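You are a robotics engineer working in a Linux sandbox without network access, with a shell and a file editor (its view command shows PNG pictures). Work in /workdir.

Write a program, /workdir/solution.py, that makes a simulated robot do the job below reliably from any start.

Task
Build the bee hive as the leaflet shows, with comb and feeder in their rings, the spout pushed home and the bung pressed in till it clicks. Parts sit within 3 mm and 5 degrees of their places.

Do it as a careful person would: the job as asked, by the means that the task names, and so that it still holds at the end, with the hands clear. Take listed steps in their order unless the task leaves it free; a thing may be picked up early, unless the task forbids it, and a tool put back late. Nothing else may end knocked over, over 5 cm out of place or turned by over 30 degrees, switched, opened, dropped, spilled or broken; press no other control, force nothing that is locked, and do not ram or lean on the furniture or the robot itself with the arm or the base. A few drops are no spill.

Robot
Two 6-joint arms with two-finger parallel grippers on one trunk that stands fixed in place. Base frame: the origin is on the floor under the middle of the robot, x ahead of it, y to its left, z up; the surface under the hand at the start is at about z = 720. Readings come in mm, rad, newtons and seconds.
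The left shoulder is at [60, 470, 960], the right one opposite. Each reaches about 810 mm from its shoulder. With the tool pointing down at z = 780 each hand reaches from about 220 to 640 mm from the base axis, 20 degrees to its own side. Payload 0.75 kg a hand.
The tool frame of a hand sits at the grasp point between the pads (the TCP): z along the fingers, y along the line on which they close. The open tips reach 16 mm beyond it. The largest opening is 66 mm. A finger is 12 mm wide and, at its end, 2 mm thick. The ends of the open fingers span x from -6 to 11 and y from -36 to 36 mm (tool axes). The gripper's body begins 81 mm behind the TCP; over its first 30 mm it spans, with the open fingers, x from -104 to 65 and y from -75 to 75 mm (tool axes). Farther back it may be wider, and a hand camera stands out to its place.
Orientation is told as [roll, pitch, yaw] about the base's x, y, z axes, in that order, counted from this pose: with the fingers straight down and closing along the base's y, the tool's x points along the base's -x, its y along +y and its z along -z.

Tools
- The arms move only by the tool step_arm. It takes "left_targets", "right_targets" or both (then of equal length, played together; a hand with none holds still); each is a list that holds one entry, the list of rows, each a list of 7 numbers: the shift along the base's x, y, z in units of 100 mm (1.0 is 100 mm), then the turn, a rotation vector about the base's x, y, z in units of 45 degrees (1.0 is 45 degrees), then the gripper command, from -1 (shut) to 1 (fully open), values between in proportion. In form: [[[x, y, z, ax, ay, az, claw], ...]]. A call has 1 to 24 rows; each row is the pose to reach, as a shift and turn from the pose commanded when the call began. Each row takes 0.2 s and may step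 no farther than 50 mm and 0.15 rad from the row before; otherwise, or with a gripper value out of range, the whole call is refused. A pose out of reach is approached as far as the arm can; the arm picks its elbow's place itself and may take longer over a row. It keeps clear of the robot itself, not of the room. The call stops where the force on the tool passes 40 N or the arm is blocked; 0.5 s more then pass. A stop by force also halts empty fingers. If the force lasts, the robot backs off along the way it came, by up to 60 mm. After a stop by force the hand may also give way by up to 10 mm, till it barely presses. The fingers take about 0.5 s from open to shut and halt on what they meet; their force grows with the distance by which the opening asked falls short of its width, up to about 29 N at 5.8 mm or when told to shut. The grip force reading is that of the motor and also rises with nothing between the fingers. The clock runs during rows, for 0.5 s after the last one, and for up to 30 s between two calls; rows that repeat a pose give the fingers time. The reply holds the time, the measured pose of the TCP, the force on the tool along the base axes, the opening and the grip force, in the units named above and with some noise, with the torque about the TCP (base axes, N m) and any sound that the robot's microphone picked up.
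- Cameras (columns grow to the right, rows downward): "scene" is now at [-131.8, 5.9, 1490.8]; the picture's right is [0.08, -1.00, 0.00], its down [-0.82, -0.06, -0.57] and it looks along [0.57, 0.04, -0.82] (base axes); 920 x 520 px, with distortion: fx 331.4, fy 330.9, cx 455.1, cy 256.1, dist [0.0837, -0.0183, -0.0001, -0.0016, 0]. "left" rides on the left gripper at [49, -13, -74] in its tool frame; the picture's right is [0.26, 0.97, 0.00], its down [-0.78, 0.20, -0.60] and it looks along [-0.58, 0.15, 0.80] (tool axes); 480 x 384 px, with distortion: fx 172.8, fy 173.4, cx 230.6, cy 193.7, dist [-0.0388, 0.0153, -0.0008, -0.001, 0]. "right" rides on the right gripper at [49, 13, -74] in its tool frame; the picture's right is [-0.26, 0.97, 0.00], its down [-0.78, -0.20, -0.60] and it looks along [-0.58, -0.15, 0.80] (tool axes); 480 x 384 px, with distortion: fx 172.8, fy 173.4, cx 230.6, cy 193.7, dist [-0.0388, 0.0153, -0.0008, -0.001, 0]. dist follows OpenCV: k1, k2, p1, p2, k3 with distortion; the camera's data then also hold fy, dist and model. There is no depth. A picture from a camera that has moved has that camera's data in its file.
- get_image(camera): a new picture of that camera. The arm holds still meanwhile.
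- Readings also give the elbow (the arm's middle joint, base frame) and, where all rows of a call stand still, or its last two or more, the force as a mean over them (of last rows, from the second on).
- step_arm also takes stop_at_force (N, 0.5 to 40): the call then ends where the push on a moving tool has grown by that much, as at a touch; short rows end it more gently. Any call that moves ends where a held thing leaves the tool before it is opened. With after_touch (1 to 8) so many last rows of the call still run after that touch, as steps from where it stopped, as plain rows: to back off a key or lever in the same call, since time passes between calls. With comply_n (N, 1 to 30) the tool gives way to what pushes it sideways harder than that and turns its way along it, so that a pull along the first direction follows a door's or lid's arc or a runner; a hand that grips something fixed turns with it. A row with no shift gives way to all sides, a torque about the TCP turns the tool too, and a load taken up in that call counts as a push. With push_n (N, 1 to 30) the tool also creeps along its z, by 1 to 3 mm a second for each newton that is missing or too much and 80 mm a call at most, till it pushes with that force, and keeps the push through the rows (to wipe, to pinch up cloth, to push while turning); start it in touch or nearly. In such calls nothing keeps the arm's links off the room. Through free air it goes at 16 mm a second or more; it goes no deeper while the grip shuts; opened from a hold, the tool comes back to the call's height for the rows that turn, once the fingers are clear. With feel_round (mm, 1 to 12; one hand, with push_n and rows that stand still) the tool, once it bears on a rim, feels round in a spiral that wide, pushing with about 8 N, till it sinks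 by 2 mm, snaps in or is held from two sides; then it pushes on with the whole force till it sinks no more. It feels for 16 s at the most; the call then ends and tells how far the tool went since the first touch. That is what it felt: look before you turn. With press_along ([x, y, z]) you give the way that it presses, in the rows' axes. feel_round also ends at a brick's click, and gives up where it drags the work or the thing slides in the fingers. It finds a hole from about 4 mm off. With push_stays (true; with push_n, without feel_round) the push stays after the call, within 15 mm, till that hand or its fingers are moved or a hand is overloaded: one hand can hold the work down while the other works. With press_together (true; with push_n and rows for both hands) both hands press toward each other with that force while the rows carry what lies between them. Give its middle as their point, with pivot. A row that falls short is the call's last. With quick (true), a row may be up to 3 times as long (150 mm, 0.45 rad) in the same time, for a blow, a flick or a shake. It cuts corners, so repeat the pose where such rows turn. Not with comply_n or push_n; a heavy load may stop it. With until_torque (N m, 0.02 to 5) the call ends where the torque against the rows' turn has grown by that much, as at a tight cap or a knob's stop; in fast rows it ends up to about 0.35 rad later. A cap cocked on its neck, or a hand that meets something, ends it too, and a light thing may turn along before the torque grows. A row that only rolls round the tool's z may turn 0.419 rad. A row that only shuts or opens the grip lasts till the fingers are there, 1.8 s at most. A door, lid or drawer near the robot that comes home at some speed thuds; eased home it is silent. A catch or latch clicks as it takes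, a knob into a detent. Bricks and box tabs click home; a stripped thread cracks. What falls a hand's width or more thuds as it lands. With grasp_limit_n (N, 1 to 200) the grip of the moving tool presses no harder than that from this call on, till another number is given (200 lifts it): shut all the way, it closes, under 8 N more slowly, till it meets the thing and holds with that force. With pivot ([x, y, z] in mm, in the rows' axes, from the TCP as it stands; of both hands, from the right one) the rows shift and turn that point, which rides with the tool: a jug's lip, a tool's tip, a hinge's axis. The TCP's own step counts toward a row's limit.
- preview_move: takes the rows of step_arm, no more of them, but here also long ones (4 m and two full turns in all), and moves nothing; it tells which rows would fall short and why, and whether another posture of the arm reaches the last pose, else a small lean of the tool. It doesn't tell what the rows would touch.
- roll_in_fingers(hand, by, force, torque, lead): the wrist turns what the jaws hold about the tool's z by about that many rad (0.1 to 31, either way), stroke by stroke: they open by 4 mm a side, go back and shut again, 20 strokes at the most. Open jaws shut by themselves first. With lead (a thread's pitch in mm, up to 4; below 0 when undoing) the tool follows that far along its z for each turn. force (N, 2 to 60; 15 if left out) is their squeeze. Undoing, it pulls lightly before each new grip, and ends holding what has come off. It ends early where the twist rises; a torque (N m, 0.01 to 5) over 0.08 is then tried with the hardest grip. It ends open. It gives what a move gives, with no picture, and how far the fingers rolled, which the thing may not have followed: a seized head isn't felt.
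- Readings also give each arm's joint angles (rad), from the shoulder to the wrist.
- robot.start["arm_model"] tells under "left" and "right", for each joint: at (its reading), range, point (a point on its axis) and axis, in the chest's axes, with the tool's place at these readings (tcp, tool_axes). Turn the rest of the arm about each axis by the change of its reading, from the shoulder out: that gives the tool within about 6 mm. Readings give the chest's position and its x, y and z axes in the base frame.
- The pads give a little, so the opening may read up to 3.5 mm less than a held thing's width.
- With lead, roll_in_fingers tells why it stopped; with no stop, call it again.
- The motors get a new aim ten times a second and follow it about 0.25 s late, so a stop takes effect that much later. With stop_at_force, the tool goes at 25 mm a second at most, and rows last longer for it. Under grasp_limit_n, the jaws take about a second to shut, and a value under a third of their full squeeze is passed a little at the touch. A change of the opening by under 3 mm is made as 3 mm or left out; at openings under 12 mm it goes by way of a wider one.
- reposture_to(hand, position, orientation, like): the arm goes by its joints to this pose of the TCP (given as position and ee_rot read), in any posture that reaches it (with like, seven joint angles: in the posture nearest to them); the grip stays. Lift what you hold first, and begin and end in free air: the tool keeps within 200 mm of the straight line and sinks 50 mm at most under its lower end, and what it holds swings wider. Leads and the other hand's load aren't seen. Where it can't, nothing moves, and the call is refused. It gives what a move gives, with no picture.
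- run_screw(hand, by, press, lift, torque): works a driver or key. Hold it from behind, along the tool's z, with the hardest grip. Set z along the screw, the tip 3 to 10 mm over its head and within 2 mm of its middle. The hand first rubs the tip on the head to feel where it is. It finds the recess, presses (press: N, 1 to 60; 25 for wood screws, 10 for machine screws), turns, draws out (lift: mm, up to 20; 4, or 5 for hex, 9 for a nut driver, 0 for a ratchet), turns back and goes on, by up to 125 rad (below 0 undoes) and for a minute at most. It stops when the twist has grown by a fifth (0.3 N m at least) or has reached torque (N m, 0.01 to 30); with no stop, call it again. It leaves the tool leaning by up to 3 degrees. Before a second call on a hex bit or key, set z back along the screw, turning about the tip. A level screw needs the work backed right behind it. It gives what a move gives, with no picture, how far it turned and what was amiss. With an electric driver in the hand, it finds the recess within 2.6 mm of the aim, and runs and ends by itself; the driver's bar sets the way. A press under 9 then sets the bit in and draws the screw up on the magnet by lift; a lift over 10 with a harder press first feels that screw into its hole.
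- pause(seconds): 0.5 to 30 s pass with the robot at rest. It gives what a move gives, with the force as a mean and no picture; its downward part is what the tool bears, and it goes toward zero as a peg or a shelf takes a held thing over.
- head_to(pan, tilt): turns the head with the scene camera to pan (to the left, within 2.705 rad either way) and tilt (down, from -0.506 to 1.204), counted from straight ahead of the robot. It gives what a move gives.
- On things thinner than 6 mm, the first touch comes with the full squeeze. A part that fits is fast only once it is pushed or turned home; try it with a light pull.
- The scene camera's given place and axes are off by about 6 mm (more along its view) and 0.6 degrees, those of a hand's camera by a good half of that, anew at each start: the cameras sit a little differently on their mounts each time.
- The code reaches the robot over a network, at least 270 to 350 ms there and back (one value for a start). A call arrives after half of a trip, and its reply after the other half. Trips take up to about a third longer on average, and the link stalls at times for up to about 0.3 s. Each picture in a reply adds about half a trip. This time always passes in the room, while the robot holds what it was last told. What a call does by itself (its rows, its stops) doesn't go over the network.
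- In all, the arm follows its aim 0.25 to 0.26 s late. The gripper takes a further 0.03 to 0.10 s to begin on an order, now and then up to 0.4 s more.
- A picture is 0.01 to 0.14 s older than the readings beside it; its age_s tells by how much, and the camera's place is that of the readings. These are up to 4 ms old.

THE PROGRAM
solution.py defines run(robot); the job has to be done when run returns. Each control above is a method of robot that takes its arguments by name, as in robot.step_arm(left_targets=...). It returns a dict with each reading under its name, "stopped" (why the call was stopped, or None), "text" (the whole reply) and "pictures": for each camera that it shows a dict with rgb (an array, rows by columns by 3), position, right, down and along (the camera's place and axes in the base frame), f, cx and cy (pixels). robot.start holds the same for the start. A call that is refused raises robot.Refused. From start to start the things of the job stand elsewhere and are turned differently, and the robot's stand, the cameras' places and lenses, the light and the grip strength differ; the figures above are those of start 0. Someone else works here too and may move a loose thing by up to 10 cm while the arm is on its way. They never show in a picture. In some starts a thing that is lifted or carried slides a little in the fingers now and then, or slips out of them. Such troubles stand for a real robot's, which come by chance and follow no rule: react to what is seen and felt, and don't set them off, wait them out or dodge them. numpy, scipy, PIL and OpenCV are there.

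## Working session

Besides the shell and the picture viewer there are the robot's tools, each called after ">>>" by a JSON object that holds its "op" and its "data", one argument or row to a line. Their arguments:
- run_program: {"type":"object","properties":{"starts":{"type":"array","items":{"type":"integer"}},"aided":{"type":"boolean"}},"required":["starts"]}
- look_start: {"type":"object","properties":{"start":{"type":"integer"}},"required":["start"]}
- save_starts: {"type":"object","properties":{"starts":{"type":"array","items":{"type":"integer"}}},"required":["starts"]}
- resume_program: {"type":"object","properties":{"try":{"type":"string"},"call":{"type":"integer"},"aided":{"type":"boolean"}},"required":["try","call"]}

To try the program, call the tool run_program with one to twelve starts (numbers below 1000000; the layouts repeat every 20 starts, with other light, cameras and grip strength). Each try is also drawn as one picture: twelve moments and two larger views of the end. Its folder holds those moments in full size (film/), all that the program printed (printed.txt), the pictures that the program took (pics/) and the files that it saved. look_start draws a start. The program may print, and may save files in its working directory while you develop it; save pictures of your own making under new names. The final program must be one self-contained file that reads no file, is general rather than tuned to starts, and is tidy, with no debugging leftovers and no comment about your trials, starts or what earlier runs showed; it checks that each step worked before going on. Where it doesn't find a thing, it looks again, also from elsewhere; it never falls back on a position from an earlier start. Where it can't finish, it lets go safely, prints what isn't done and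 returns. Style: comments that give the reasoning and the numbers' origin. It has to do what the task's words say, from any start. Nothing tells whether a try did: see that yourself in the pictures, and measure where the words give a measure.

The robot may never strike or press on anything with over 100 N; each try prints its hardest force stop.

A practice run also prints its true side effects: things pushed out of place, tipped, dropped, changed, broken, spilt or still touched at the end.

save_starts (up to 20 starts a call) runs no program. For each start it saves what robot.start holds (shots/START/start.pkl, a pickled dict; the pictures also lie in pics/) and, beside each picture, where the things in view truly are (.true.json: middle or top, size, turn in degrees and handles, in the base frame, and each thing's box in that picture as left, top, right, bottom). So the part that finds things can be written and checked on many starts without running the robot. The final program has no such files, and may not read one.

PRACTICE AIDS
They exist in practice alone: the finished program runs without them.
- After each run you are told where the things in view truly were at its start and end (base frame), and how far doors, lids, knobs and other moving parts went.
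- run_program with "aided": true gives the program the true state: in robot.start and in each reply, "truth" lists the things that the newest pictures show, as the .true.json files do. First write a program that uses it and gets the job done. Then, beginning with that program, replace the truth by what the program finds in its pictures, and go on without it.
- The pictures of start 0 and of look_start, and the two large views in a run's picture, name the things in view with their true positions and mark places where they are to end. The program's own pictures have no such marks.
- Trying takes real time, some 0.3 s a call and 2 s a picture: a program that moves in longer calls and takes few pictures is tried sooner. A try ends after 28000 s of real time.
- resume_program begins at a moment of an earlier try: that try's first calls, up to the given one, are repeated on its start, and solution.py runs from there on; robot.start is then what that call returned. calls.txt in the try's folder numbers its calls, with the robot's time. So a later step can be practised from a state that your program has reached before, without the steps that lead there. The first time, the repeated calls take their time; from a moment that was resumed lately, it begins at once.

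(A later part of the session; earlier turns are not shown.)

```bash
cd /workdir; wc -l src/*.py; ls runs | tail -8; nproc; cat src/g_job.py
```

```text
  166 src/a_geom.py
  239 src/b_shapes.py
  190 src/c_vision.py
   91 src/d_arm.py
  295 src/e_world.py
  313 src/f_rig.py
  779 src/g_job.py
 2073 total
018_start3
019_start7
020_start7
021_start7
022_start21
022_start33
022_start45
022_start56
2
# ---------------------------------------------------------------- the job

# On what and where each part belongs, in the leaflet's order. The frames are 60,
# 45, 40 and 40 high, and a honey frame's bottom is 5 thick. Every part goes in
# along its own -z.
SEATS = {
    'comb': ('floor', shift(0, 0, FLOOR_H)),
    'blue frame': ('floor', shift(0, 0, FLOOR_H)),
    'spout': ('blue frame', shift(0, SPOUT_SHANK - HALF, HOLE_Z) @ turn(X, 90) @ turn(Z, 90)),
    'green frame': ('blue frame', shift(0, 0, 60)),
    'first yellow frame': ('green frame', shift(0, 0, 45)),
    'second yellow frame': ('first yellow frame', shift(0, 0, 40)),
    'feeder': ('second yellow frame', shift(0, 0, 5)),
    'lid': ('second yellow frame', shift(0, 0, 40)),
    'bung': ('lid', shift(0, 0, LID_H - BUNG_SHANK)),
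}
# How far before its seat a part first meets the ring, the pegs or the hole.
GUIDE = dict.fromkeys(SEATS, PEG_H) | {'comb': 5, 'feeder': 4, 'spout': SPOUT_SHANK, 'bung': BUNG_SHANK}
# From how far before its seat it is brought straight in, clear of the comb and the walls.
BEFORE = {name: GUIDE[name] + 19 for name in SEATS} | {'blue frame': 45, 'feeder': 55}
# A spout that misses its hole is offered again, at last a little aside.
STRAYS = ((0, 0), (0, 0), (0, 0), (1.3, 0), (-1.3, 0), (0, 1.3), (0, -1.3))
LEANS = range(-50, 51, 10)
AROUND = range(0, 360, 20)
ATTEMPTS = 6
FOUND = 0.2     # the least search score that is worth a closer look
SLID = spread((1, 1, 0), (0, 0, 0.5))       # what a touch may do to a thing on the table


def grasp(point, azimuth, lean):
    """The tool's pose with its pads at this point.

    It leans about the line on which the fingers close, so the pads stay upright.
    """
    return shift(*point) @ turn(Z, azimuth) @ turn(Y, lean) @ DOWN @ inv(PAD)


def tiptoe(point, azimuth, lean):
    """Like grasp(), with the fingertips' lowest spot at the point."""
    corner = FINGER[-1, 1] * np.clip(lean / 20, -1, 1)
    return shift(0, 0, FINGER[-1, 1] * abs(np.sin(lean * DEG)) - corner * np.sin(lean * DEG)) @ \
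        grasp(point, azimuth, lean) @ shift(corner, 0, -8)


def grasps(name):
    """The ways to hold a part, in its own frame, and its width between the pads."""
    if name == 'lid':       # by a batten, the tips 2.5 mm over the plate
        return [grasp((0, y, LID_H + 10.5), azimuth, lean)
                for y in (-49.3, 49.3) for azimuth in (0, 180) for lean in LEANS], 18
    if name == 'floor':     # across its ring, only to drag it
        return [tiptoe((0, 0, FLOOR_H), azimuth, lean) for azimuth in AROUND for lean in LEANS[1:-1]], 62
    if name == 'spout':     # from behind by its rear half, leaving the shank free
        return [inv(SHAPES[name].rest) @ grasp((-15, 0, 12), azimuth, sign * lean)
                for azimuth, sign in ((0, -1), (180, 1)) for lean in range(10, 51, 10)], 22
    if SHAPES[name].round:
        z, width = {'comb': (14, 48), 'feeder': (19, 33), 'bung': (25, 27.6)}[name]
        return [grasp((0, 0, z), azimuth, lean) for azimuth in AROUND for lean in LEANS], width
    # By a wall; a peg fits between the pads. Leaning far, the hand moves off the next wall.
    z = SHAPES[name].edges[:, 2].max() - PEG_H - 17
    return [turn(Z, wall) @ shift(0, -PEG_X, z) @ turn(Z, azimuth)
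            @ grasp((-0.5 * (lean - np.clip(lean, -30, 30)), 0, 0), 0, lean)
            for wall in (0, 90, 180, 270) for azimuth in (0, 180) for lean in LEANS], HALF - INNER


def alike(name, T):
    """The poses in which a part is as well placed as in T."""
    if name in ('blue frame', 'floor'):
        return [T]
    return [T @ turn(Z, angle) for angle in (AROUND if SHAPES[name].round else (0, 180))]


def nearest(name, T, goal):
    """The goal turned about its axis as near to the pose T as serves equally well."""
    if SHAPES[name].round:
        return goal @ turn(Z, heading((inv(goal) @ T)[:3, 0]))
    return max(alike(name, goal), key=lambda G: G[:3, 0] @ T[:3, 0])


def miss(name, T, goal):
    """The offset along the goal's axes and the degrees by which a part misses it."""
    D = inv(nearest(name, T, goal)) @ T
    return (inv(goal) @ T)[:3, 3], norm(rotvec(D[:3, :3])) / DEG


class Job(Rig):

    def __init__(self, robot):
        super().__init__(robot)
        self.built = []
        self.inspected = set()      # loose parts seen from near by since they last moved
        self.source = {}            # where each part was picked up
        self.views = 0

    # -- finding the parts

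    def loose(self):
        return [name for name in self.world.parts() if name not in BOARDS and not self.world.parent[name]]

    def lay_out(self, name, F):
        self.world.put(name, None, F @ SHAPES[name].rest, spread((12, 12, 5), (4, 4, 6)))

    def overview(self):
        """Parks the arms and brings the layout up to date from the scene camera."""
        world = self.world
        for side in SIDES:
            self.park(side)
        picture = self.picture('scene')
        if 'scene camera' not in world.local:
            world.put('scene camera', None, picture.told, spread(6, 0.6))
        new = []
        for name in SHAPES:
            if world.parent.get(name) or (name == 'floor' and self.built):
                continue
            score = 0
            if name in world.local:
                sight, T = world.sight(picture, name), world.relative('scene camera', name)[0]
                score = sight.match(T, 2)[0]
                if score > 2 * FOUND or sight.edges(T)[1] < 0.6 or name in BOARDS:
                    continue
            found = world.search(picture, name)
            if found and found[0][0] > max(FOUND, 1.5 * score):
                self.lay_out(name, found[0][1])
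                self.inspected.discard(name)
                new.append(name)
        for name in new:
            world.stand(name)
            world.track(picture, name)

    def spot(self, picture, name, untwin=False):
        """Finds a loose part in a hand's picture, also if it has been moved."""
        world = self.world
        if world.track(picture, name, untwin):
            return True
        self.inspected.discard(name)
        for score, F in world.search(picture, name, world.pose(name)[:3, 3], 130)[:3]:
            before = copy.deepcopy(world.__dict__)
            self.lay_out(name, F)
            if score > FOUND and world.stand(name) and world.track(picture, name, True):
                return True
            world.__dict__ = before
        return False

    def inspect(self, name, side):
        """Looks at a part from near by, at the blue frame from its front or back; tells whether it is there."""
        world, shape = self.world, SHAPES[name]
        for _ in range(4):
            T = world.pose(name)
            azimuths, elevations = range(0, 360, 30), (60, 75, 45)
            if name == 'blue frame':
                azimuths = [heading(T[:3, 0]) + a + b for a in (-90, 90) for b in (-35, 0, 35)]
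                elevations = (50, 40)
            # Rolling the wrist from view to view sets its errors apart from the camera's.
            self.views += 1
            roll, twirl = (0, 1.3, -1.3)[self.views % 3], (0.5, -0.5)[self.views % 2]
            q = self.viewpoint(side, apply(T, shape.centre), np.array([130, 165, 210]) + shape.radius,
                               azimuths, elevations,
                               lambda q, _: 0.4 * abs(q[5] - roll) + 0.5 * abs(q[3] - twirl),
                               room=25 + 3 * np.sqrt(world.doubt(None, side)[:3, :3].trace() / 3))
            if q is None:
                return False
            self.travel(side, q, FULL_OPENING)
            if not self.spot(self.picture(side), name, untwin=True):
                return False
            D = inv(T) @ world.pose(name)
            if norm(D[:3, 3]) < 40 and (name != 'blue frame' or abs(D[0, 0]) > 0.8):
                self.inspected.add(name)
                return True
        return False

    def nearer_side(self, name):
        middle = np.mean(self.world.area(), 0)[1]
        return 'left' if self.world.pose(name)[1, 3] > middle else 'right'

    def inspect_anyhow(self, name):
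        side = self.nearer_side(name)
        for side in (side, other_side(side)):
            self.park(other_side(side))
            if self.inspect(name, side):
                return True
        return False

    def wide_views(self):
        """Pictures of the whole table: from the head, then from each hand at two places."""
        for side in SIDES:
            self.park(side)
        yield self.picture('scene')
        low, high = self.world.area()
        for side, share in zip(np.repeat(SIDES, 2), (0.85, 0.6, 0.15, 0.4)):
            self.park(other_side(side))
            target = np.r_[low + (0.5, share) * (high - low), TABLE_Z]
            q = self.viewpoint(side, target, (330, 400), AROUND, (75, 60), lambda *_: 0)
            if q is not None:
                self.travel(side, q, FULL_OPENING)
                yield self.picture(side)

    def make_sure_of(self, name):
        """Sees a part from near by. If it isn't where it seemed, searches the table for it."""
        world = self.world
        if name in self.inspected or (name in world.local and self.inspect_anyhow(name)):
            return
        world.forget(name)
        for picture in self.wide_views():
            for score, F in world.search(picture, name)[:1]:
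                if score > FOUND:
                    self.lay_out(name, F)
                    if world.stand(name) and self.inspect_anyhow(name):
                        return
                    world.forget(name)
        raise Setback(f'the {name} is nowhere to be seen')

    def survey(self):
        """Finds all parts. Seeing each from near by also calibrates the arms."""
        if not all(board in self.world.local for board in BOARDS):
            raise Setback('the two boards are not to be seen')
        for side in SIDES:
            for name in self.loose():
                if name == 'floor' or (self.nearer_side(name) == side and name not in self.inspected):
                    self.inspect(name, side)
            self.park(side)
        for name in ('floor', *SEATS):
            self.make_sure_of(name)

    def see_hive(self, picture):
        """Fits the hive's parts that show well; tells whether any did."""
        world, seen = self.world, False
        for name in [name for name in ['floor'] + self.built if not SHAPES[name].round][::-1][:3]:
            T = world.relative(f'{picture.camera} camera', name)[0]
            if len(world.sight(picture, name).edges(T)[0]) > 20:
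                seen |= world.track(picture, name)
        return seen

    def see(self, side, name):
        """Fits the hive and a part on it or on its way there; tells whether the part showed."""
        picture = self.picture(side)
        self.see_hive(picture)
        return self.world.track(picture, name)

    # -- taking hold

    def plan(self, name, ways, goals=(), rise=0, ignore=(), here=None):
        """The hand and grasp that serve best both where the part is and at one of the goals."""
        here, (choices, width) = self.world.pose(name) if here is None else here, ways
        options = []
        for side, (index, G) in itertools.product(SIDES, enumerate(choices)):
            T = here @ G
            take = [inverse(side, T @ shift(0, 0, -back)) for back in (0, 25, 55)]
            cost = max(map(strain, take)) + 1.5 * (1 + T[2, 2])
            for goal in (goals or [here]) if cost < np.inf else ():
                give = [inverse(side, goal @ shift(0, 0, z) @ G) for z in (0, rise)]
                options.append((cost + max(map(strain, give)), side, index, take, give, goal))
        obstacles = {side: self.obstacles(side, [name, *ignore, *SIDES]) for side in SIDES}
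        itself = Solids([(here, SHAPES[name].solids)])
        good, room_here, opening = [], {}, min(width + 20, FULL_OPENING)
        for cost, side, index, take, give, goal in sorted(options, key=first):
            if cost == np.inf or (good and cost > min(good, key=first)[0]):
                break
            if (side, index) not in room_here:
                room_here[side, index] = min(self.clearance(side, take, obstacles[side], opening),
                                             self.clearance(side, take[:1], itself, opening) + 4)
            room = room_here[side, index]
            if room > 3:
                room = min(room, self.clearance(side, give, obstacles[side], min(width + 12, opening)))
            if room > 3:
                good.append((cost + 0.1 * max(0, 9 - room), side, choices[index], goal))
        if not good:
            raise Setback(f'no way to grasp the {name}')
        return min(good, key=first)[1:]

    def reach(self, side, name, G, opening, near=24, tolerance=1.5):
        """Brings the hand to so near before the grasp G, looking at the part last thing."""
        world = self.world
        self.travel(side, inverse(side, world.pose(name) @ G @ shift(0, 0, -55)), opening)
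        planned = world.pose(name) @ G
        if world.parent[name]:
            world.loosen('floor', SLID)
            seen = self.see_hive(self.picture(side))
        else:
            world.loosen(name, SLID if name != 'spout' else spread(0.5, 1))
            seen = self.spot(self.picture(side), name)
        T = world.pose(name) @ G
        if not seen or distance_apart(T, planned) > 25:
            raise Setback(f'the {name} is not where it was')
        self.slide(side, T @ shift(0, 0, -near))
        self.settle(side, T @ shift(0, 0, -near), world.pose(side)[:3, 3], (tolerance, tolerance, 2.5))
        return T

    def shut(self, side, name, width, force=200):
        self.grip(side, 0, force)
        if not width - 5 < self.world.opening[side] < width + 3:
            self.world.loosen(name, spread(5, 3))
            raise Setback(f'the fingers missed the {name}')

    def take_hold(self, side, name, G):
        world, width = self.world, grasps(name)[1]
        self.park(other_side(side))
        T = self.reach(side, name, G, min(width + 20, FULL_OPENING))
        self.slide(side, T, 8)
        self.settle(side, T, world.pose(side)[:3, 3], (1.2, 1.2, 1.5))
        self.shut(side, name, width)
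        world.pinch(name, side, G)

    def pick(self, side, name, G):
        self.take_hold(side, name, G)
        self.source.setdefault(name, self.world.pose(name))
        self.lift(side, 25)

    def let_go(self, side, name, parent, rise=35):
        self.grip(side, min(grasps(name)[1] + 12, FULL_OPENING))
        self.world.attach(name, parent, spread(1.5, 2))
        self.lift(side, rise)

    def tool_for(self, name, goal):
< truncated lines 331-467 >
...rip(side, FULL_OPENING)
            world.attach('floor', None, spread(3, (2, 2, 8)))
            world.stand('floor')
            self.inspected.discard('floor')
            self.lift(side, 40)
            self.inspect('floor', side)
        raise Setback('the floor does not get to its place')

    # -- building

    def watch(self, side, name, goal, tools):
        """Puts this hand's camera where it sees the part go in, clear of the other's poses."""
        world, worker, width = self.world, other_side(side), grasps(name)[1]
        more = [group for T in tools for group in arm_solids(worker, inverse(worker, T), width + 12)]
        more += [(goal @ shift(0, 0, z), SHAPES[name].solids) for z in (0, 45)]
        screen = Solids(more[:3] + world.groups((name, *SIDES)))
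        skin, mount = apply(goal @ shift(0, 0, 5), SHAPES[name].skin[::3]), world.local[f'{side} camera']

        def cost(q, _):
            return 2 * screen.hide(skin, (forward(side, q) @ mount)[:3, 3]).mean()

        q = self.viewpoint(side, apply(goal, SHAPES[name].centre),
                           np.array([130, 160, 200, 240]) + SHAPES[name].radius, AROUND,
                           (50, 60, 40) if name == 'feeder' else (30, 40, 20), cost, more)
        if q is None:
            raise NoWay(f'no view of the place for the {name}')
        self.travel(side, q, FULL_OPENING)
        world.loosen('floor', SLID)
        if not self.see_hive(self.picture(side)):
            raise Setback('the hive is not where it was')

    def seat(self, name):
        """Where the part belongs, turned as near to how it is as serves equally well."""
        base, T = SEATS[name]
        return nearest(name, self.world.pose(name), self.world.pose(base) @ T)

    def to_go(self, name):
        return (inv(self.seat(name)) @ self.world.pose(name))[:3, 3]

    def sticks(self, name):
        """Whether a push fit may be in its hole, so that a pull would take the hive along."""
        if name not in ('spout', 'bung') or SEATS[name][0] not in self.built:
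            return False
        offset = self.to_go(name)
        return abs(offset[2]) < GUIDE[name] + 2 and norm(offset[:2]) < 6

    def seated(self, name):
        """Whether the estimate has a part in its seat. Pegs and rings allow no in-between."""
        offset, degrees = miss(name, self.world.pose(name), self.seat(name))
        return abs(offset[2]) < 2.5 and norm(offset[:2]) < 4 and degrees < 4.5

    def tool_at(self, name, depth, stray=(0, 0)):
        """The tool's pose that holds the part so far before its seat."""
        return self.seat(name) @ shift(*stray, depth) @ inv(self.world.local[name])

    def fetch(self, name):
        """Brings a part before its seat, with the other hand watching. Gives the carrying hand."""
        world, base, before = self.world, SEATS[name][0], BEFORE[name]
        side, G, goal = self.make_handy(name, alike(name, self.seat(name)), before)
        seat, watcher = inv(world.pose(base)) @ goal, other_side(side)
        self.pick(side, name, G)
        tools = [goal @ shift(0, 0, z) @ G for z in (0, GUIDE[name], before)]

        def carry():
            self.travel(side, inverse(side, world.pose(base) @ seat @ shift(0, 0, before) @ G))

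        try:    # the hive is best seen before the part hides it
            self.watch(watcher, name, goal, tools)
            carry()
        except NoWay:
            self.park(watcher)
            carry()
            self.watch(watcher, name, goal, tools)
        world.slip(name, 1.5)
        if not self.see(side, name) | self.see(watcher, name):
            raise Setback(f'the {name} is not to be seen in the hand')
        return side

    def touch(self, side, name):
        """Lowers a part 4 mm into its guide. If it stands on top, that presses but lightly."""
        self.slide(side, self.tool_at(name, GUIDE[name] + 5), 4)
        self.see(other_side(side), name)
        self.slide(side, self.tool_at(name, GUIDE[name] - 4), 2, free=False)

    def rub(self, side, name, reach):
        self.wiggle(side, self.tool_at(name, GUIDE[name] - 5), self.world.pose(name)[:3, 3], reach)

    def look_again(self, side, name):
        """Measures anew after a touch; tells whether the watching hand saw the part."""
        self.world.slip(name, 1.5)
        self.world.loosen('floor', SLID)
        return self.see(other_side(side), name)

    def draw_back(self, side, name):
        self.lift(side, GUIDE[name] + 15 - self.to_go(name)[2])
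        self.see(side, name)
        self.see(other_side(side), name)

    def lower(self, side, name):
        """Puts a part that fits loosely into its ring or onto its pegs."""
        guide = GUIDE[name]
        for _ in range(5):
            self.touch(side, name)
            for reach in (3, 5):
                if self.to_go(name)[2] > guide - 2.3:
                    self.rub(side, name, reach)
            if self.to_go(name)[2] < guide - 2.3:
                self.slide(side, self.tool_at(name, -1), 3, free=False)
            if self.look_again(side, name) and self.to_go(name)[2] < max(0.6 * guide, 2.5):
                return
            self.draw_back(side, name)
        raise Setback(f'the {name} does not go into its place')

    def start_spout(self, side):
        """Sets the spout's nose into the entrance, where it sticks.

        The light hive gives way to a push, so a miss feels like a hit. But if the
        nose is in, the hive follows when the hand draws back.
        """
        world, watcher = self.world, other_side(side)
        for stray in STRAYS:
            self.slide(side, self.tool_at('spout', SPOUT_SHANK + 4, stray), 4)
            self.see(side, 'spout')
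            self.settle(side, self.tool_at('spout', SPOUT_SHANK + 4, stray), world.pose('spout')[:3, 3],
                        axes=self.seat('spout')[:3, :3])
            for depth in (SPOUT_SHANK - 6, SPOUT_SHANK + 3):
                self.slide(side, self.tool_at('spout', depth, stray), 2, free=False)
            world.loosen('floor', spread((2, 6, 0), (0, 0, 2)))
            if not self.see_hive(self.picture(watcher)):
                raise Setback('the hive is not where it was')
            if self.to_go('spout')[2] < SPOUT_SHANK + 1:
                self.slide(side, shift(*-4 * self.seat('spout')[:3, 2]) @ world.pose(side), 2, free=False)
                world.loosen('floor', spread((1, 3, 0), (0, 0, 1)))
                self.see_hive(self.picture(watcher))
                return
        raise Setback('the spout does not find the entrance')

    def sink_bung(self, side):
        """Presses ever harder while the bung sinks; tells whether it is in the hole."""
        for force in (12, 18, 23, 27):
            before, clicked = self.to_go('bung')[2], self.clicked
            self.press(side, -force * Z)
            if not self.clicked and self.to_go('bung')[2] > max(before - 1, BUNG_SHANK - 4):
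                return False
            # The click comes 2 mm before the end. At a reading of 40 N the robot would stop.
            if clicked or self.reply[f'{side}_wrist_force'][2] > 33:
                break
        self.press(side, 0 * Z)
        return self.clicked or self.to_go('bung')[2] < BUNG_SHANK - 4

    def press_bung(self, side):
        for _ in range(4):
            if not self.sticks('bung'):
                self.touch(side, 'bung')
            for reach in (0, 3, 5):
                if reach:
                    self.rub(side, 'bung', reach)
                if self.sink_bung(side):
                    return
            self.look_again(side, 'bung')
            self.draw_back(side, 'bung')
        raise Setback('the bung does not find its hole')

    def look_over(self, name, sides):
        self.world.loosen('floor', SLID)
        if not any([self.see(side, name) for side in sides]):
            raise Setback(f'the {name} is not to be seen in its place')

    def release(self, side, name):
        self.let_go(side, name, SEATS[name][0], BEFORE[name] + 5)
        self.look_over(name, (side, other_side(side)))

    def draw_spout(self):
        """Slides the spout back, since the chocks beside it leave no room for a deep grasp."""
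        world, rest = self.world, SHAPES['spout'].rest
        if 'spout' in self.source and norm((self.source['spout'] - world.pose('spout'))[:3, 3]) < 6:
            return
        # The chocks reach up to its axis. The tips rest on them, and pinch lightly.
        choices = [inv(rest) @ tiptoe((-8, 0, 12), azimuth, lean) for azimuth in (0, 180) for lean in LEANS]
        side, G, _ = self.plan('spout', (choices, 10))
        T = self.reach(side, 'spout', G, 29, near=14, tolerance=0.9)
        self.slide(side, shift(0, 0, -2) @ T, 4, free=False)
        self.shut(side, 'spout', 22, force=10)
        world.attach('spout', side, spread(0.5, 1))
        self.slide(side, shift(*15 * world.pose('spout')[:3, 2]) @ shift(0, 0, -0.5) @ T, 4, free=False)
        self.let_go(side, 'spout', None)
        world.loosen('spout', spread(3, 2))
        world.stand('spout')
        self.source['spout'] = world.pose('spout')

    def push_spout(self):
        """Pushes the spout home with one finger while the other backs the wall from inside.

        So the light hive bears no net force and stays where it is.
        """
        world = self.world
        home = HALF - INNER + SPOUT_LENGTH - SPOUT_SHANK
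        width = home + max(self.to_go('spout')[2], 0)
        choices = [grasp((0, -INNER - width / 2, HOLE_Z), azimuth, lean) for azimuth in (0, 180) for lean in LEANS]
        side, G, _ = self.plan('blue frame', (choices, width), ignore=['spout'])
        self.park(other_side(side))
        T = self.reach(side, 'blue frame', G, FULL_OPENING, tolerance=1.0)
        self.slide(side, T, 8)
        self.grip(side, 0)
        self.slide(side, shift(*world.pose('floor')[:3, 1] * (width - home) / 2) @ T, 2, free=False)
        self.grip(side, 0)
        left = world.opening[side] - home
        if left < -5:
            raise Setback('the spout is not in the entrance')
        world.put('spout', 'blue frame', SEATS['spout'][1] @ shift(0, 0, max(left, 0)), spread((0.5, 0.5, 1.5), 1))
        self.grip(side, min(home + left + 12, FULL_OPENING))
        self.lift(side, 70)
        world.loosen('floor', spread((3, 3, 0), (0, 0, 2)))
        self.look_over('spout', [side])

    def confirm(self, name):
        """Takes in that a part sits in its seat, if what was seen allows it."""
        world, (base, seat) = self.world, SEATS[name]
        if not self.seated(name):
            raise Setback(f'the {name} is not seated')
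        world.attach(name, base, spread(0, 0))
        seat = nearest(name, world.local[name], seat)

        def measure():
            T, J = world.relative(base, name)
            return twist(inv(T) @ seat), J

        play = 1.2 if name in ('comb', 'feeder') else 0.5
        world.update(measure, spread((play, play, 0.2), (0.2, 0.2, 90 if SHAPES[name].round else 0.5)))
        self.built.append(name)

    def place(self, name):
        self.make_sure_of(name)
        if name == 'spout':
            if not self.sticks(name):
                self.draw_spout()
                side = self.fetch(name)
                self.start_spout(side)
                self.release(side, name)
            self.push_spout()
        elif name == 'bung':
            if self.sticks(name):
                side, G, _ = self.plan(name, grasps(name))
                self.take_hold(side, name, G)
            else:
                side = self.fetch(name)
            self.press_bung(side)
            self.release(side, name)
        elif not self.seated(name):
            side = self.fetch(name)
            self.lower(side, name)
            self.release(side, name)
            if name == 'blue frame':    # only its entrance tells whether it faces the right way
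                self.park(other_side(side))
                self.inspect(name, side)
        self.confirm(name)

    # -- the whole

    def drop(self, name):
        """Takes in that a part has left the fingers: it lies on the hive or on the table below."""
        world = self.world
        world.attach(name, None, spread(6, 4))
        self.inspected.discard(name)
        if SEATS[name][0] in ('floor', *self.built) and norm(self.to_go(name)[:2]) < 15:
            world.local[name] = self.seat(name) @ shift(0, 0, GUIDE[name] / 2)
        else:
            F = world.footprint(name)
            self.lay_out(name, shift(*F[:2, 3], TABLE_Z + BOARD_H / 2) @ turn(Z, heading(F[:3, 0])))

    def free_hands(self):
        """After a setback: puts back what is still held, opens the fingers and draws off."""
        world = self.world
        for side in SIDES:
            name = self.held(side)
            if self.asked[side] > 0:
                continue
            self.take(self.robot.pause(seconds=0.5))
            if name in SEATS and world.opening[side] < grasps(name)[1] - 5:
                self.drop(name)
            elif name in SEATS and not self.sticks(name):
                self.lift(side, 40)
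                self.set_down(side, name, self.source[name])
                continue
            self.grip(side, min(world.opening[side] + 14, FULL_OPENING))
            self.lift(side, 40)
        for name in set(world.parts()) - {*self.built, *BOARDS}:
            if world.parent[name]:
                world.attach(name, None, spread(2, 2))
                self.inspected.discard(name)

    def steps(self):
        """The steps in their order, each with what it is to bring about."""
        return [('finding the parts', self.survey), ('making room', self.clear_site),
                ('the floor', self.lay_floor)] + [
            (f'the {name}', functools.partial(self.place, name)) for name in SEATS]

    def begin(self):
        self.take(self.robot.head_to(pan=0.0, tilt=0.8))
        for side in SIDES:
            self.world.track(self.picture(side), side)

    def attempt(self, step):
        """Does a step, after a setback from a fresh look; tells whether it got done."""
        for _ in range(ATTEMPTS):
            try:
                self.free_hands()
                self.overview()
                step()
                return True
            except (Setback, self.robot.Refused) as setback:
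                print(f'Setback: {setback}')
        return False

    def withdraw(self):
        """Leaves with empty hands, as far as the way is clear."""
        for action in [self.free_hands] + [functools.partial(self.park, side) for side in SIDES]:
            try:
                action()
            except (Setback, self.robot.Refused) as setback:
                print(f'Setback: {setback}')


def run(robot):
    job = Job(robot)
    job.begin()
    steps = job.steps()
    while steps and job.attempt(steps[0][1]):
        steps.pop(0)
    job.withdraw()
    print('Not done: ' + ', '.join(map(first, steps)) if steps else 'The hive is built.')
```

```bash
cd /workdir; sed -n 328,470p src/g_job.py
```

```text
        world.loosen(name, spread(2, 2))
        world.stand(name)
        self.inspected.discard(name)

    def relocate(self, name, goals):
        if not goals:
            raise Setback(f'no better place for the {name}')
        side, G, goal = self.plan(name, grasps(name), goals, 25)
        self.pick(side, name, G)
        self.set_down(side, name, goal)
        del self.source[name]

    def make_handy(self, name, goals, rise):
        """Plans a part's way to one of the goals. If no grasp serves both ends, it first
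        sets the part down elsewhere or, for lack of room for a large one, turns it where it is."""
        with contextlib.suppress(Setback):
            return self.plan(name, grasps(name), goals, rise)
        if SHAPES[name].round:
            places = self.free_places(name, self.world.pose('floor')[None, :3, 3])
        else:
            places = []
            for angle in (90, 180, 270):
                here = self.world.pose(name) @ turn(Z, angle)
                with contextlib.suppress(Setback):
                    self.plan(name, grasps(name), goals, rise, here=here)
                    places.append(here)
        self.relocate(name, places)
        self.make_sure_of(name)
        return self.plan(name, grasps(name), goals, rise)

    # -- the floor

    def site(self):
        """Where the floor is to lie: between the boards, near the table's front edge.

        There both arms reach the top of the hive. The entrance faces the left
        shoulder, so that this arm pushes the spout straight away from itself.
        """
        centre = np.mean([self.world.pose(board)[:3, 3] for board in BOARDS], 0) - 80 * X
        return shift(*centre[:2], TABLE_Z) @ turn(Z, heading(SHOULDER['left'] - centre) + 90)

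    def free_places(self, name, keep_off):
        """A few poses on level ground near the site, away from the other parts and these points."""
        world, site = self.world, self.site()[:3, 3]
        others = Solids(world.groups((name, *BOARDS, *SIDES)))
        low, high = world.area()
        spots = []
        for point in grid(*map(np.arange, low + (70, 150), high - (110, 150), (15, 15)), [0]):
            heights = {world.ground(name, shift(*point + 12 * np.array([x, y, 0])))
                       for x in (-1, 1) for y in (-1, 1)}
            if len(heights) > 1 or None in heights:
                continue
            point[2] = heights.pop()
            room = min(others.distance(point[None] + 20 * Z, 200)[0], norm(keep_off - point).min() - 115)
            if room > SHAPES[name].radius + 8:
                spots.append((norm(point - site) - 4 * min(room, 70), shift(*point)))
        chosen = []
        for _, F in sorted(spots, key=first):
            if all(norm(F[:3, 3] - other[:3, 3]) > 60 for other in chosen):
                chosen.append(F)
        return [F @ turn(Z, angle) @ SHAPES[name].rest for F in chosen[:6] for angle in AROUND[::2]]

    def clear_site(self):
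        """Sets the small parts aside that lie in the floor's way or next to the site."""
        site = self.site()
        way = np.linspace(apply(self.world.pose('floor'), SHAPES['floor'].centre), site[:3, 3], 8)
        keep_off = np.vstack([way, apply(site, -45 * Y)])
        for name in ('feeder', 'bung', 'comb'):
            if norm(keep_off - self.world.pose(name)[:3, 3]).min() < 112 + SHAPES[name].radius:
                self.make_sure_of(name)
                self.relocate(name, self.free_places(name, keep_off))

    def plan_drag(self, goal):
        """The hand, grasp and course that bring the floor nearest to the goal."""
        world, shape = self.world, SHAPES['floor']
        here, middle = world.pose('floor'), shift(*shape.centre)
        A, B = here @ middle, goal @ middle
        way, angle = B[:3, 3] - A[:3, 3], wrap(heading(B[:3, 0]) - heading(A[:3, 0]))
        solids = Solids(world.groups(('floor', *SIDES)))
        skin = np.vstack([box_edges(solid, 12)[:, :3] for solid in shape.solids[-2:]])
        turns = [angle * share for share in (1, 0.75, 0.5, 0.3, 0.15, 0)]
        turns += [-np.sign(angle) * step for step in (90, 60, 30)] if abs(angle) > 120 else []
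        courses = []
        for share, degrees in itertools.product((1, 0.5, 0), turns):
            left = (1 - share) * norm(way) + min(abs(wrap(angle - degrees)), 170) * 0.9
            course = [shift(*share * way * min(1, 1.5 * s)) @ A @ turn(Z, degrees * s) @ inv(middle)
                      for s in np.linspace(0, 1, 13)]
            rooms = [solids.distance(apply(T, skin)).min() for T in course]
            if (share or degrees) and min(rooms) > min(5, rooms[0] - 0.5):
                courses.append((left, course))
        starts = [(side, G) for side, G in itertools.product(SIDES, grasps('floor')[0])
                  if strain(inverse(side, here @ G @ shift(0, 0, -55))) < np.inf]
        for _, course in sorted(courses, key=first):
            options = []
            for side, G in starts:
                path = [inverse(side, T @ G) for T in course[::2]]
                cost = max(map(strain, path))
                if cost < 2 and np.abs(np.diff(path, axis=0)).max() < 0.9:
                    options.append((cost + 4 * (1 + G[2, 2]), side, G, path))
            for _, side, G, path in sorted(options, key=first)[:40]:
                if self.clearance(side, path, self.obstacles(side, ['floor', *SIDES]), FULL_OPENING) > 10:
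                    return side, G, course
        raise Setback('no way to move the floor')

    def lay_floor(self):
        """Drags the floor to the site by its ring, in as many grasps as the turn takes."""
        world, goal = self.world, self.site()
        for _ in range(6):
            self.make_sure_of('floor')
            offset, degrees = miss('floor', world.pose('floor'), goal)
            if norm(offset) < 15 and degrees < 8:
                return
            side, G, course = self.plan_drag(goal)
            self.park(other_side(side))
            # The ring is only 4 mm narrower than the open fingers, and 5 mm high.
            T = self.reach(side, 'floor', G, FULL_OPENING, near=10, tolerance=0.8)
            self.slide(side, shift(0, 0, -1.5) @ T, 4, free=False)
            self.shut(side, 'floor', grasps('floor')[1])
            world.attach('floor', side, spread(1, 1))
            poses = [T @ G for T in course]
            self.drive(side, [q for A, B in zip(poses, poses[1:]) for q in straight(side, A, B, 25)], False, 1)
            self.grip(side, FULL_OPENING)
            world.attach('floor', None, spread(3, (2, 2, 8)))
            world.stand('floor')
            self.inspected.discard('floor')
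            self.lift(side, 40)
            self.inspect('floor', side)
        raise Setback('the floor does not get to its place')

    # -- building

    def watch(self, side, name, goal, tools):
        """Puts this hand's camera where it sees the part go in, clear of the other's poses."""
        world, worker, width = self.world, other_side(side), grasps(name)[1]
        more = [group for T in tools for group in arm_solids(worker, inverse(worker, T), width + 12)]
        more += [(goal @ shift(0, 0, z), SHAPES[name].solids) for z in (0, 45)]
        screen = Solids(more[:3] + world.groups((name, *SIDES)))
        skin, mount = apply(goal @ shift(0, 0, 5), SHAPES[name].skin[::3]), world.local[f'{side} camera']

        def cost(q, _):
            return 2 * screen.hide(skin, (forward(side, q) @ mount)[:3, 3]).mean()

        q = self.viewpoint(side, apply(goal, SHAPES[name].centre),
```

```bash
cd /workdir; cat src/f_rig.py
```

```text
# ---------------------------------------------------------------- moving

STIFFNESS = np.array([120, 190, 190, 90, 90, 60]) * 1e3     # N mm per rad of lag
# N, from the parts' volumes; the small ones are too light to matter.
WEIGHT = {'blue frame': 3.3, 'green frame': 2.8, 'first yellow frame': 2.6,
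          'second yellow frame': 2.6, 'lid': 2.2, 'comb': 0.4}
ROOM = 15.0     # mm kept between a travelling hand and everything else
PARK = {side: shift(280, SHOULDER[side][1], 1080) @ DOWN for side in SIDES}


def other_side(side):
    return SIDES[side == 'left']


def strain(q):
    """How awkward a posture is; inf near a joint's stop, the stretched arm or wrist."""
    if q is None or q[2] < 0.62 or q[4] < 0.25:
        return np.inf
    margin = np.minimum(q - JOINT_RANGE[0], JOINT_RANGE[1] - q).min()
    if margin < 0.06:
        return np.inf
    return (2 * max(0, 0.95 - q[2]) + max(0, 0.6 - q[4]) + max(0, q[4] - 1.8)
            + 10 * max(0, 0.16 - margin) + 0.15 * q[3] ** 2 + 0.04 * q[5] ** 2)


def raised(side, T, rise):
    """The pose lifted, and drawn in as far as keeps the wrist within 585 mm."""
    T = shift(0, 0, rise) @ T
    wrist = T[:3, 3] - T[:3, 2] * WRIST_TO_TCP - SHOULDER[side]
    excess = norm(wrist[:2]) - np.sqrt(max(585 ** 2 - wrist[2] ** 2, 0))
    return shift(*-unit(wrist[:2]) * np.clip(excess, 0, rise), 0) @ T


def distance_apart(A, B):
    """mm between two poses, a rad counting as the 300 mm of a row's limits."""
    x = twist(inv(A) @ B)
    return max(norm(x[:3]), 300 * norm(x[3:]))


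def straight(side, A, B, step):
    """Postures along the straight line from A (left out) to B; None if one is out of reach."""
    n = int(np.ceil(distance_apart(A, B) / step + 1e-6))
    path = [inverse(side, between(A, B, k / n)) for k in range(1, n + 1)]
    return None if any(q is None for q in path) else path


def sweep(side, qa, qb, step):
    """Postures from qa (left out) to qb, evenly in the joints, at most step apart."""
    poses = [forward(side, q) for q in np.linspace(qa, qb, 7)]
    longest = 6.2 * max(map(distance_apart, poses, poses[1:]))
    n = int(np.ceil(max(longest, 250 * np.abs(qb - qa).max()) / step + 1e-6))
    return list(np.linspace(qa, qb, n + 1)[1:])


class Rig:
    """The robot together with the estimate. Poses and postures here are true ones."""

    def __init__(self, robot):
        self.robot, self.world = robot, World()
        self.asked = dict.fromkeys(SIDES, FULL_OPENING)
        self.aim, self.trim, self.mount, self.clicked = {}, {}, {}, False
        self.take(robot.start)
        for side in SIDES:
            q = self.world.q[side]
            # aim is the commanded posture, trim the part of the lag that slack() misses.
            self.aim[side], self.trim[side] = q + self.slack(side, q)[0], np.zeros(6)
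            self.mount[side] = inv(forward(side, q)) @ Picture(side, robot.start['pictures'][side]).told
            self.world.put(f'{side} camera', side, self.mount[side], spread(3, 0.3))

    def take(self, reply):
        """Takes in a reply. Its tool poses are finer than its joint angles."""
        self.reply = reply
        self.clicked |= any(sound in str(reply.get('heard')) for sound in ('snap', 'click'))
        for side in SIDES:
            roll, pitch, yaw = reply[f'{side}_ee_rot']
            T = pose(rot(Z * yaw) @ rot(Y * pitch) @ rot(X * roll), reply[f'{side}_position'])
            q, coarse = inverse(side, T @ DOWN), np.delete(reply[f'{side}_joint angles'], 2)
            self.world.read(side, coarse if q is None or np.abs(q - coarse).max() > 0.03 else q)
            self.world.opening[side] = reply[f'{side}_opening']

    def picture(self, camera):
        picture = Picture(camera, self.robot.get_image(camera=camera)['pictures'][camera])
        picture.prepare()
        if camera in SIDES:     # the arm may have crept since its last reading
            q = inverse(camera, picture.told @ inv(self.mount[camera]))
            if q is not None and np.abs(q - self.world.q[camera]).max() < 0.05:
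                self.world.read(camera, q)
        return picture

    def held(self, side):
        return next((name for name, parent in self.world.parent.items()
                     if parent == side and name in SHAPES), None)

    # -- clearance

    def obstacles(self, side, leave_out=(), more=()):
        """All that this hand and its load must keep off."""
        (_, right), (back, left) = self.world.area()
        room = [box(-500, 1500, -1500, 1500, 0, TABLE_Z),
                box(-500, 190, -1500, 1500, 0, 840),                # the robot's platform
                box(back + 10, 1500, -1500, 1500, 0, 1000),         # the leaflet
                box(0, 1500, right - 50, -1500, 0, 1010),           # neighbours' things
                box(0, 1500, left + 50, 1500, 0, 1010)]
        room += [post(*shoulder[:2], 110, 0, 1010) for shoulder in SHOULDER.values()]
        groups = self.world.groups((side, self.held(side), *leave_out))
        return Solids(groups + [(np.eye(4), room)] + list(more))

    def clearance(self, side, path, obstacles, opening=None, load=None):
        """The least room along a path; load holds further points in the tool's frame."""
        points, extra = hand_points(self.world.opening[side] if opening is None else opening)
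        least = np.inf
        for q in path:
            joints, _, T = links(side, q)
            forearm = np.linspace(joints[2], joints[3], 7)
            least = min(least, (obstacles.distance(apply(T, points)) - extra).min(),
                        obstacles.distance(forearm, 120).min() - 45)
            if load is not None:
                least = min(least, obstacles.distance(apply(T, load)).min())
            if least < 0:
                break
        return least

    def load(self, side):
        name = self.held(side)
        return apply(self.world.local[name], SHAPES[name].skin) if name else None

    # -- commands

    def slack(self, side, q):
        """Sag and play of the joints, in rad.

        At rest the command minus the reading is the sag plus or minus the play, by
        the way the joint last moved. Both grow with the weight that a joint bears.
        """
        points, _, T = links(side, q)
        out = (norm(points[3, :2] - SHOULDER[side][:2]) / 550) ** 2
        sag = np.array([0, -5 - 15 * out, -12 - 4 * out, 0, 3, 0]) * 1e-3
        play = np.array([5.5, 4 + 11 * out, 7, 2.3, 1.5, 3.3]) * 1e-3
        name = self.held(side)
        if name in WEIGHT:
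            centre = apply(T @ self.world.local[name], SHAPES[name].centre)
            bend = WEIGHT[name] * jacobian(side, q, centre)[2] / STIFFNESS
            return sag + bend, play + 0.3 * np.abs(bend)
        return sag, play

    def command(self, side, commands, hold=0, **options):
        """Plays commanded postures as rows. A stop ends it with a Setback."""
        rows = []
        for q in commands:
            rows += sweep(side, rows[-1] if rows else self.aim[side], q, 44)
        rows += rows[-1:] * hold
        claw = 2 * self.asked[side] / FULL_OPENING - 1
        while rows:
            chunk, rows, A = rows[:24], rows[24:], forward(side, self.aim[side])
            poses = [forward(side, q) for q in chunk]
            targets = [np.r_[(T[:3, 3] - A[:3, 3]) / 100,
                             rotvec(T[:3, :3] @ A[:3, :3].T) / (45 * DEG), claw].tolist() for T in poses]
            self.take(self.robot.step_arm(**{f'{side}_targets': [targets]}, **options))
            self.aim[side] = chunk[-1]
            if self.reply['stopped']:
                self.aim[side] = self.world.q[side]     # as the robot does after a stop
                raise Setback(f'the {side} arm {self.reply["stopped"]}')

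    def drive(self, side, path, free=True, hold=0):
        """Follows postures, one a row, each joint's command leading by its sag and play.

        Where nothing can hold the hand back (free), the lag that remains mends the trim.
        """
        start = q = self.world.q[side]
        sag, play = self.slack(side, q)
        way = np.clip((self.aim[side] - q - sag - self.trim[side]) / play, -1, 1)
        commands = []
        for target in path - self.world.error(side):
            moves = np.abs(target - q) > 4e-4
            way = np.where(moves, np.sign(target - q), way)
            if not commands:    # all joints take up their play first, to set off together
                commands.append(q + sag + self.trim[side] + way * play)
            self.trim[side] *= np.exp(-np.abs(target - q).max())
            q = np.where(moves, target, q)
            sag, play = self.slack(side, q)
            commands.append(q + sag + self.trim[side] + way * play)
        self.command(side, commands, hold)
        if distance_apart(forward(side, q), forward(side, self.world.q[side])) > 25:
            raise Setback(f'the {side} arm is held back')
        if free:
            self.trim[side] += 0.4 * (q - self.world.q[side]) * (q != start)

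    def press(self, side, force):
        """Leads the joints by as much as makes their springs give this force at the tips."""
        q = self.world.q[side]
        torque = force @ jacobian(side, q, apply(forward(side, q), 16 * Z))[:3]
        sag, play = self.slack(side, q)
        lead = torque / STIFFNESS
        command = q + sag + lead + np.clip(lead, -play, play)
        self.command(side, np.linspace(self.aim[side], command, 4)[1:], hold=3)

    def grip(self, side, opening, force=200):
        self.asked[side] = opening
        self.command(side, [self.aim[side]], hold=2, grasp_limit_n=force)

    def slide(self, side, T, step=12, free=True):
        """Moves the tool straight to T, by step mm a row."""
        path = straight(side, self.world.pose(side), T, step)
        if path is None or np.abs(np.diff([self.world.joints(side)] + path, axis=0)).max() > 1:
            raise Setback(f'the {side} arm cannot go straight there')
        self.drive(side, path, free, hold=1)

    def lift(self, side, rise):
        self.slide(side, raised(side, self.world.pose(side), rise))

    def settle(self, side, T, point, tolerance=(0.7, 0.7, 2), axes=np.eye(3)):
        """Brings a point that rides on the tool to where it is with the tool at T.

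        The tolerances hold along the given axes. Every move of the three big joints
        ends about a millimetre at random, so as few of them as possible take part,
        and the wrist does the rest at the price of a slight tilt.
        """
        scale = np.r_[tolerance, [0.6 * DEG] * 3]
        turned = np.kron(np.eye(2), axes.T) / scale[:, None]
        aim = apply(T @ inv(self.world.pose(side)), point)
        on_tool = apply(inv(T), aim)
        for _ in range(3):
            now, q = self.world.pose(side), self.world.joints(side)
            error = turned @ np.r_[aim - apply(now, on_tool), rotvec(T[:3, :3] @ now[:3, :3].T)]
            if np.abs(error).max() < 1:
                return True
            J = turned @ jacobian(side, q, apply(now, on_tool))
            options = []
            for big in itertools.product((False, True), repeat=3):
                used = np.array(big + (True,) * 3)
                step = np.zeros(6)
                step[used] = np.linalg.lstsq(J[:, used], error, rcond=None)[0]
                options.append((norm(error - J @ step) ** 2 + 1.0 * sum(big), step))
            self.drive(side, [q + min(options, key=first)[1]], hold=1)
        return False

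    def wiggle(self, side, T, point, reach):
        """Makes for the pose T while the wrist strokes a point level to and fro.

        The strokes pass through the middle in ever new directions, so a part that
        stands on the rim of its seat is bound to come over it.
        """
        q = inverse(side, T)
        if q is None:
            raise Setback(f'the {side} arm cannot go there')
        J = jacobian(side, q, apply(T @ inv(self.world.pose(side)), point))
        # 50 mm a rad makes a turn about the axis count as its stroke at the pegs.
        strokes = np.linalg.pinv(J[[0, 1, 5], 3:] * [[1], [1], [50]], 0.05)
        path = []
        for k in range(10):
            stroke = reach * min(1, (k + 2) / 6) * np.array([np.cos(2.4 * k), np.sin(2.4 * k), 0.3 * (k % 3 - 1)])
            path += [q + np.r_[0, 0, 0, strokes @ stroke], q]
        self.drive(side, path, free=False, hold=1)

    def travel(self, side, goal, opening=None):
        """Goes to a posture by the lowest way that keeps clear: up, across and down."""
        if goal is None:
            raise NoWay(f'the {side} arm does not reach so far')
        if opening is not None:
            self.asked[side] = opening
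        start, load, obstacles = self.world.joints(side), self.load(side), self.obstacles(side)
        span = max(self.asked[side], self.world.opening[side])
        A, B = forward(side, start), forward(side, goal)
        step = 30 if self.held(side) else 42
        ends = [self.clearance(side, [q], obstacles, span, load) for q in (start, goal)]
        park = inverse(side, PARK[side])
        for vias, level in itertools.product(([], [park]), (0, 30, 60, 100, 150, 210, 280)):
            rises = [max(0, min(A[2, 3], B[2, 3]) + level - T[2, 3]) for T in (A, B)]
            up, down = (straight(side, T, raised(side, T, rise), step) if rise else []
                        for T, rise in zip((A, B), rises))
            if up is None or down is None:
                continue
            up, down = [start] + up, down[::-1] + [goal]
            if max(np.abs(np.diff(leg, axis=0)).max(initial=0) for leg in (up, down)) > 0.6:
                continue
            stops = [up[-1], *vias, down[0]]
            across = [q for a, b in zip(stops, stops[1:]) for q in sweep(side, a, b, step)]
            if (self.clearance(side, across, obstacles, span, load) >= min(ROOM, max(ends) - 2, level + min(ends) - 2)
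                    and all(self.clearance(side, leg, obstacles, span, load) >= min(ROOM, end - 2)
                            for leg, end in zip((up, down), ends))):
                return self.drive(side, up[1:] + across + down[1:], hold=1)
        raise NoWay(f'no clear way for the {side} arm')

    def park(self, side):
        if distance_apart(self.world.pose(side), PARK[side]) > 60:
            self.travel(side, inverse(side, PARK[side]))

    def viewpoint(self, side, target, distances, azimuths, elevations, cost, more=(), room=25):
        """A free posture whose camera has the target in sight, clear of the fingers.

        The azimuths are those of the camera as seen from the target. cost(q, azimuth)
        adds the caller's wishes; more holds groups that will stand in the way.
        """
        mount = self.world.local[f'{side} camera']
        look = mount[:3, :3] @ unit(np.array([0, -0.4, 1]))     # the picture's upper half
        options = []
        for (i, distance), azimuth, (k, elevation) in itertools.product(
                enumerate(distances), azimuths, enumerate(elevations)):
            out = (turn(Z, azimuth) @ turn(Y, -elevation))[:3, 0]
            eye = target + distance * out
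            for roll in range(0, 360, 20):
                R = rot(out * roll * DEG) @ aligning(look, -out)
                q = inverse(side, pose(R, eye - R @ mount[:3, 3]))
                if strain(q) < np.inf:
                    options.append((strain(q) + cost(q, azimuth) + 0.4 * (i + k), q, eye))
        obstacles, between_us = self.obstacles(side, more=more), self.obstacles(side)
        for _, q, eye in sorted(options, key=first):
            if (not between_us.hide((target + 0.35 * (eye - target))[None], eye)[0]
                    and self.clearance(side, [q], obstacles, FULL_OPENING) >= room):
                return q
        return None
```

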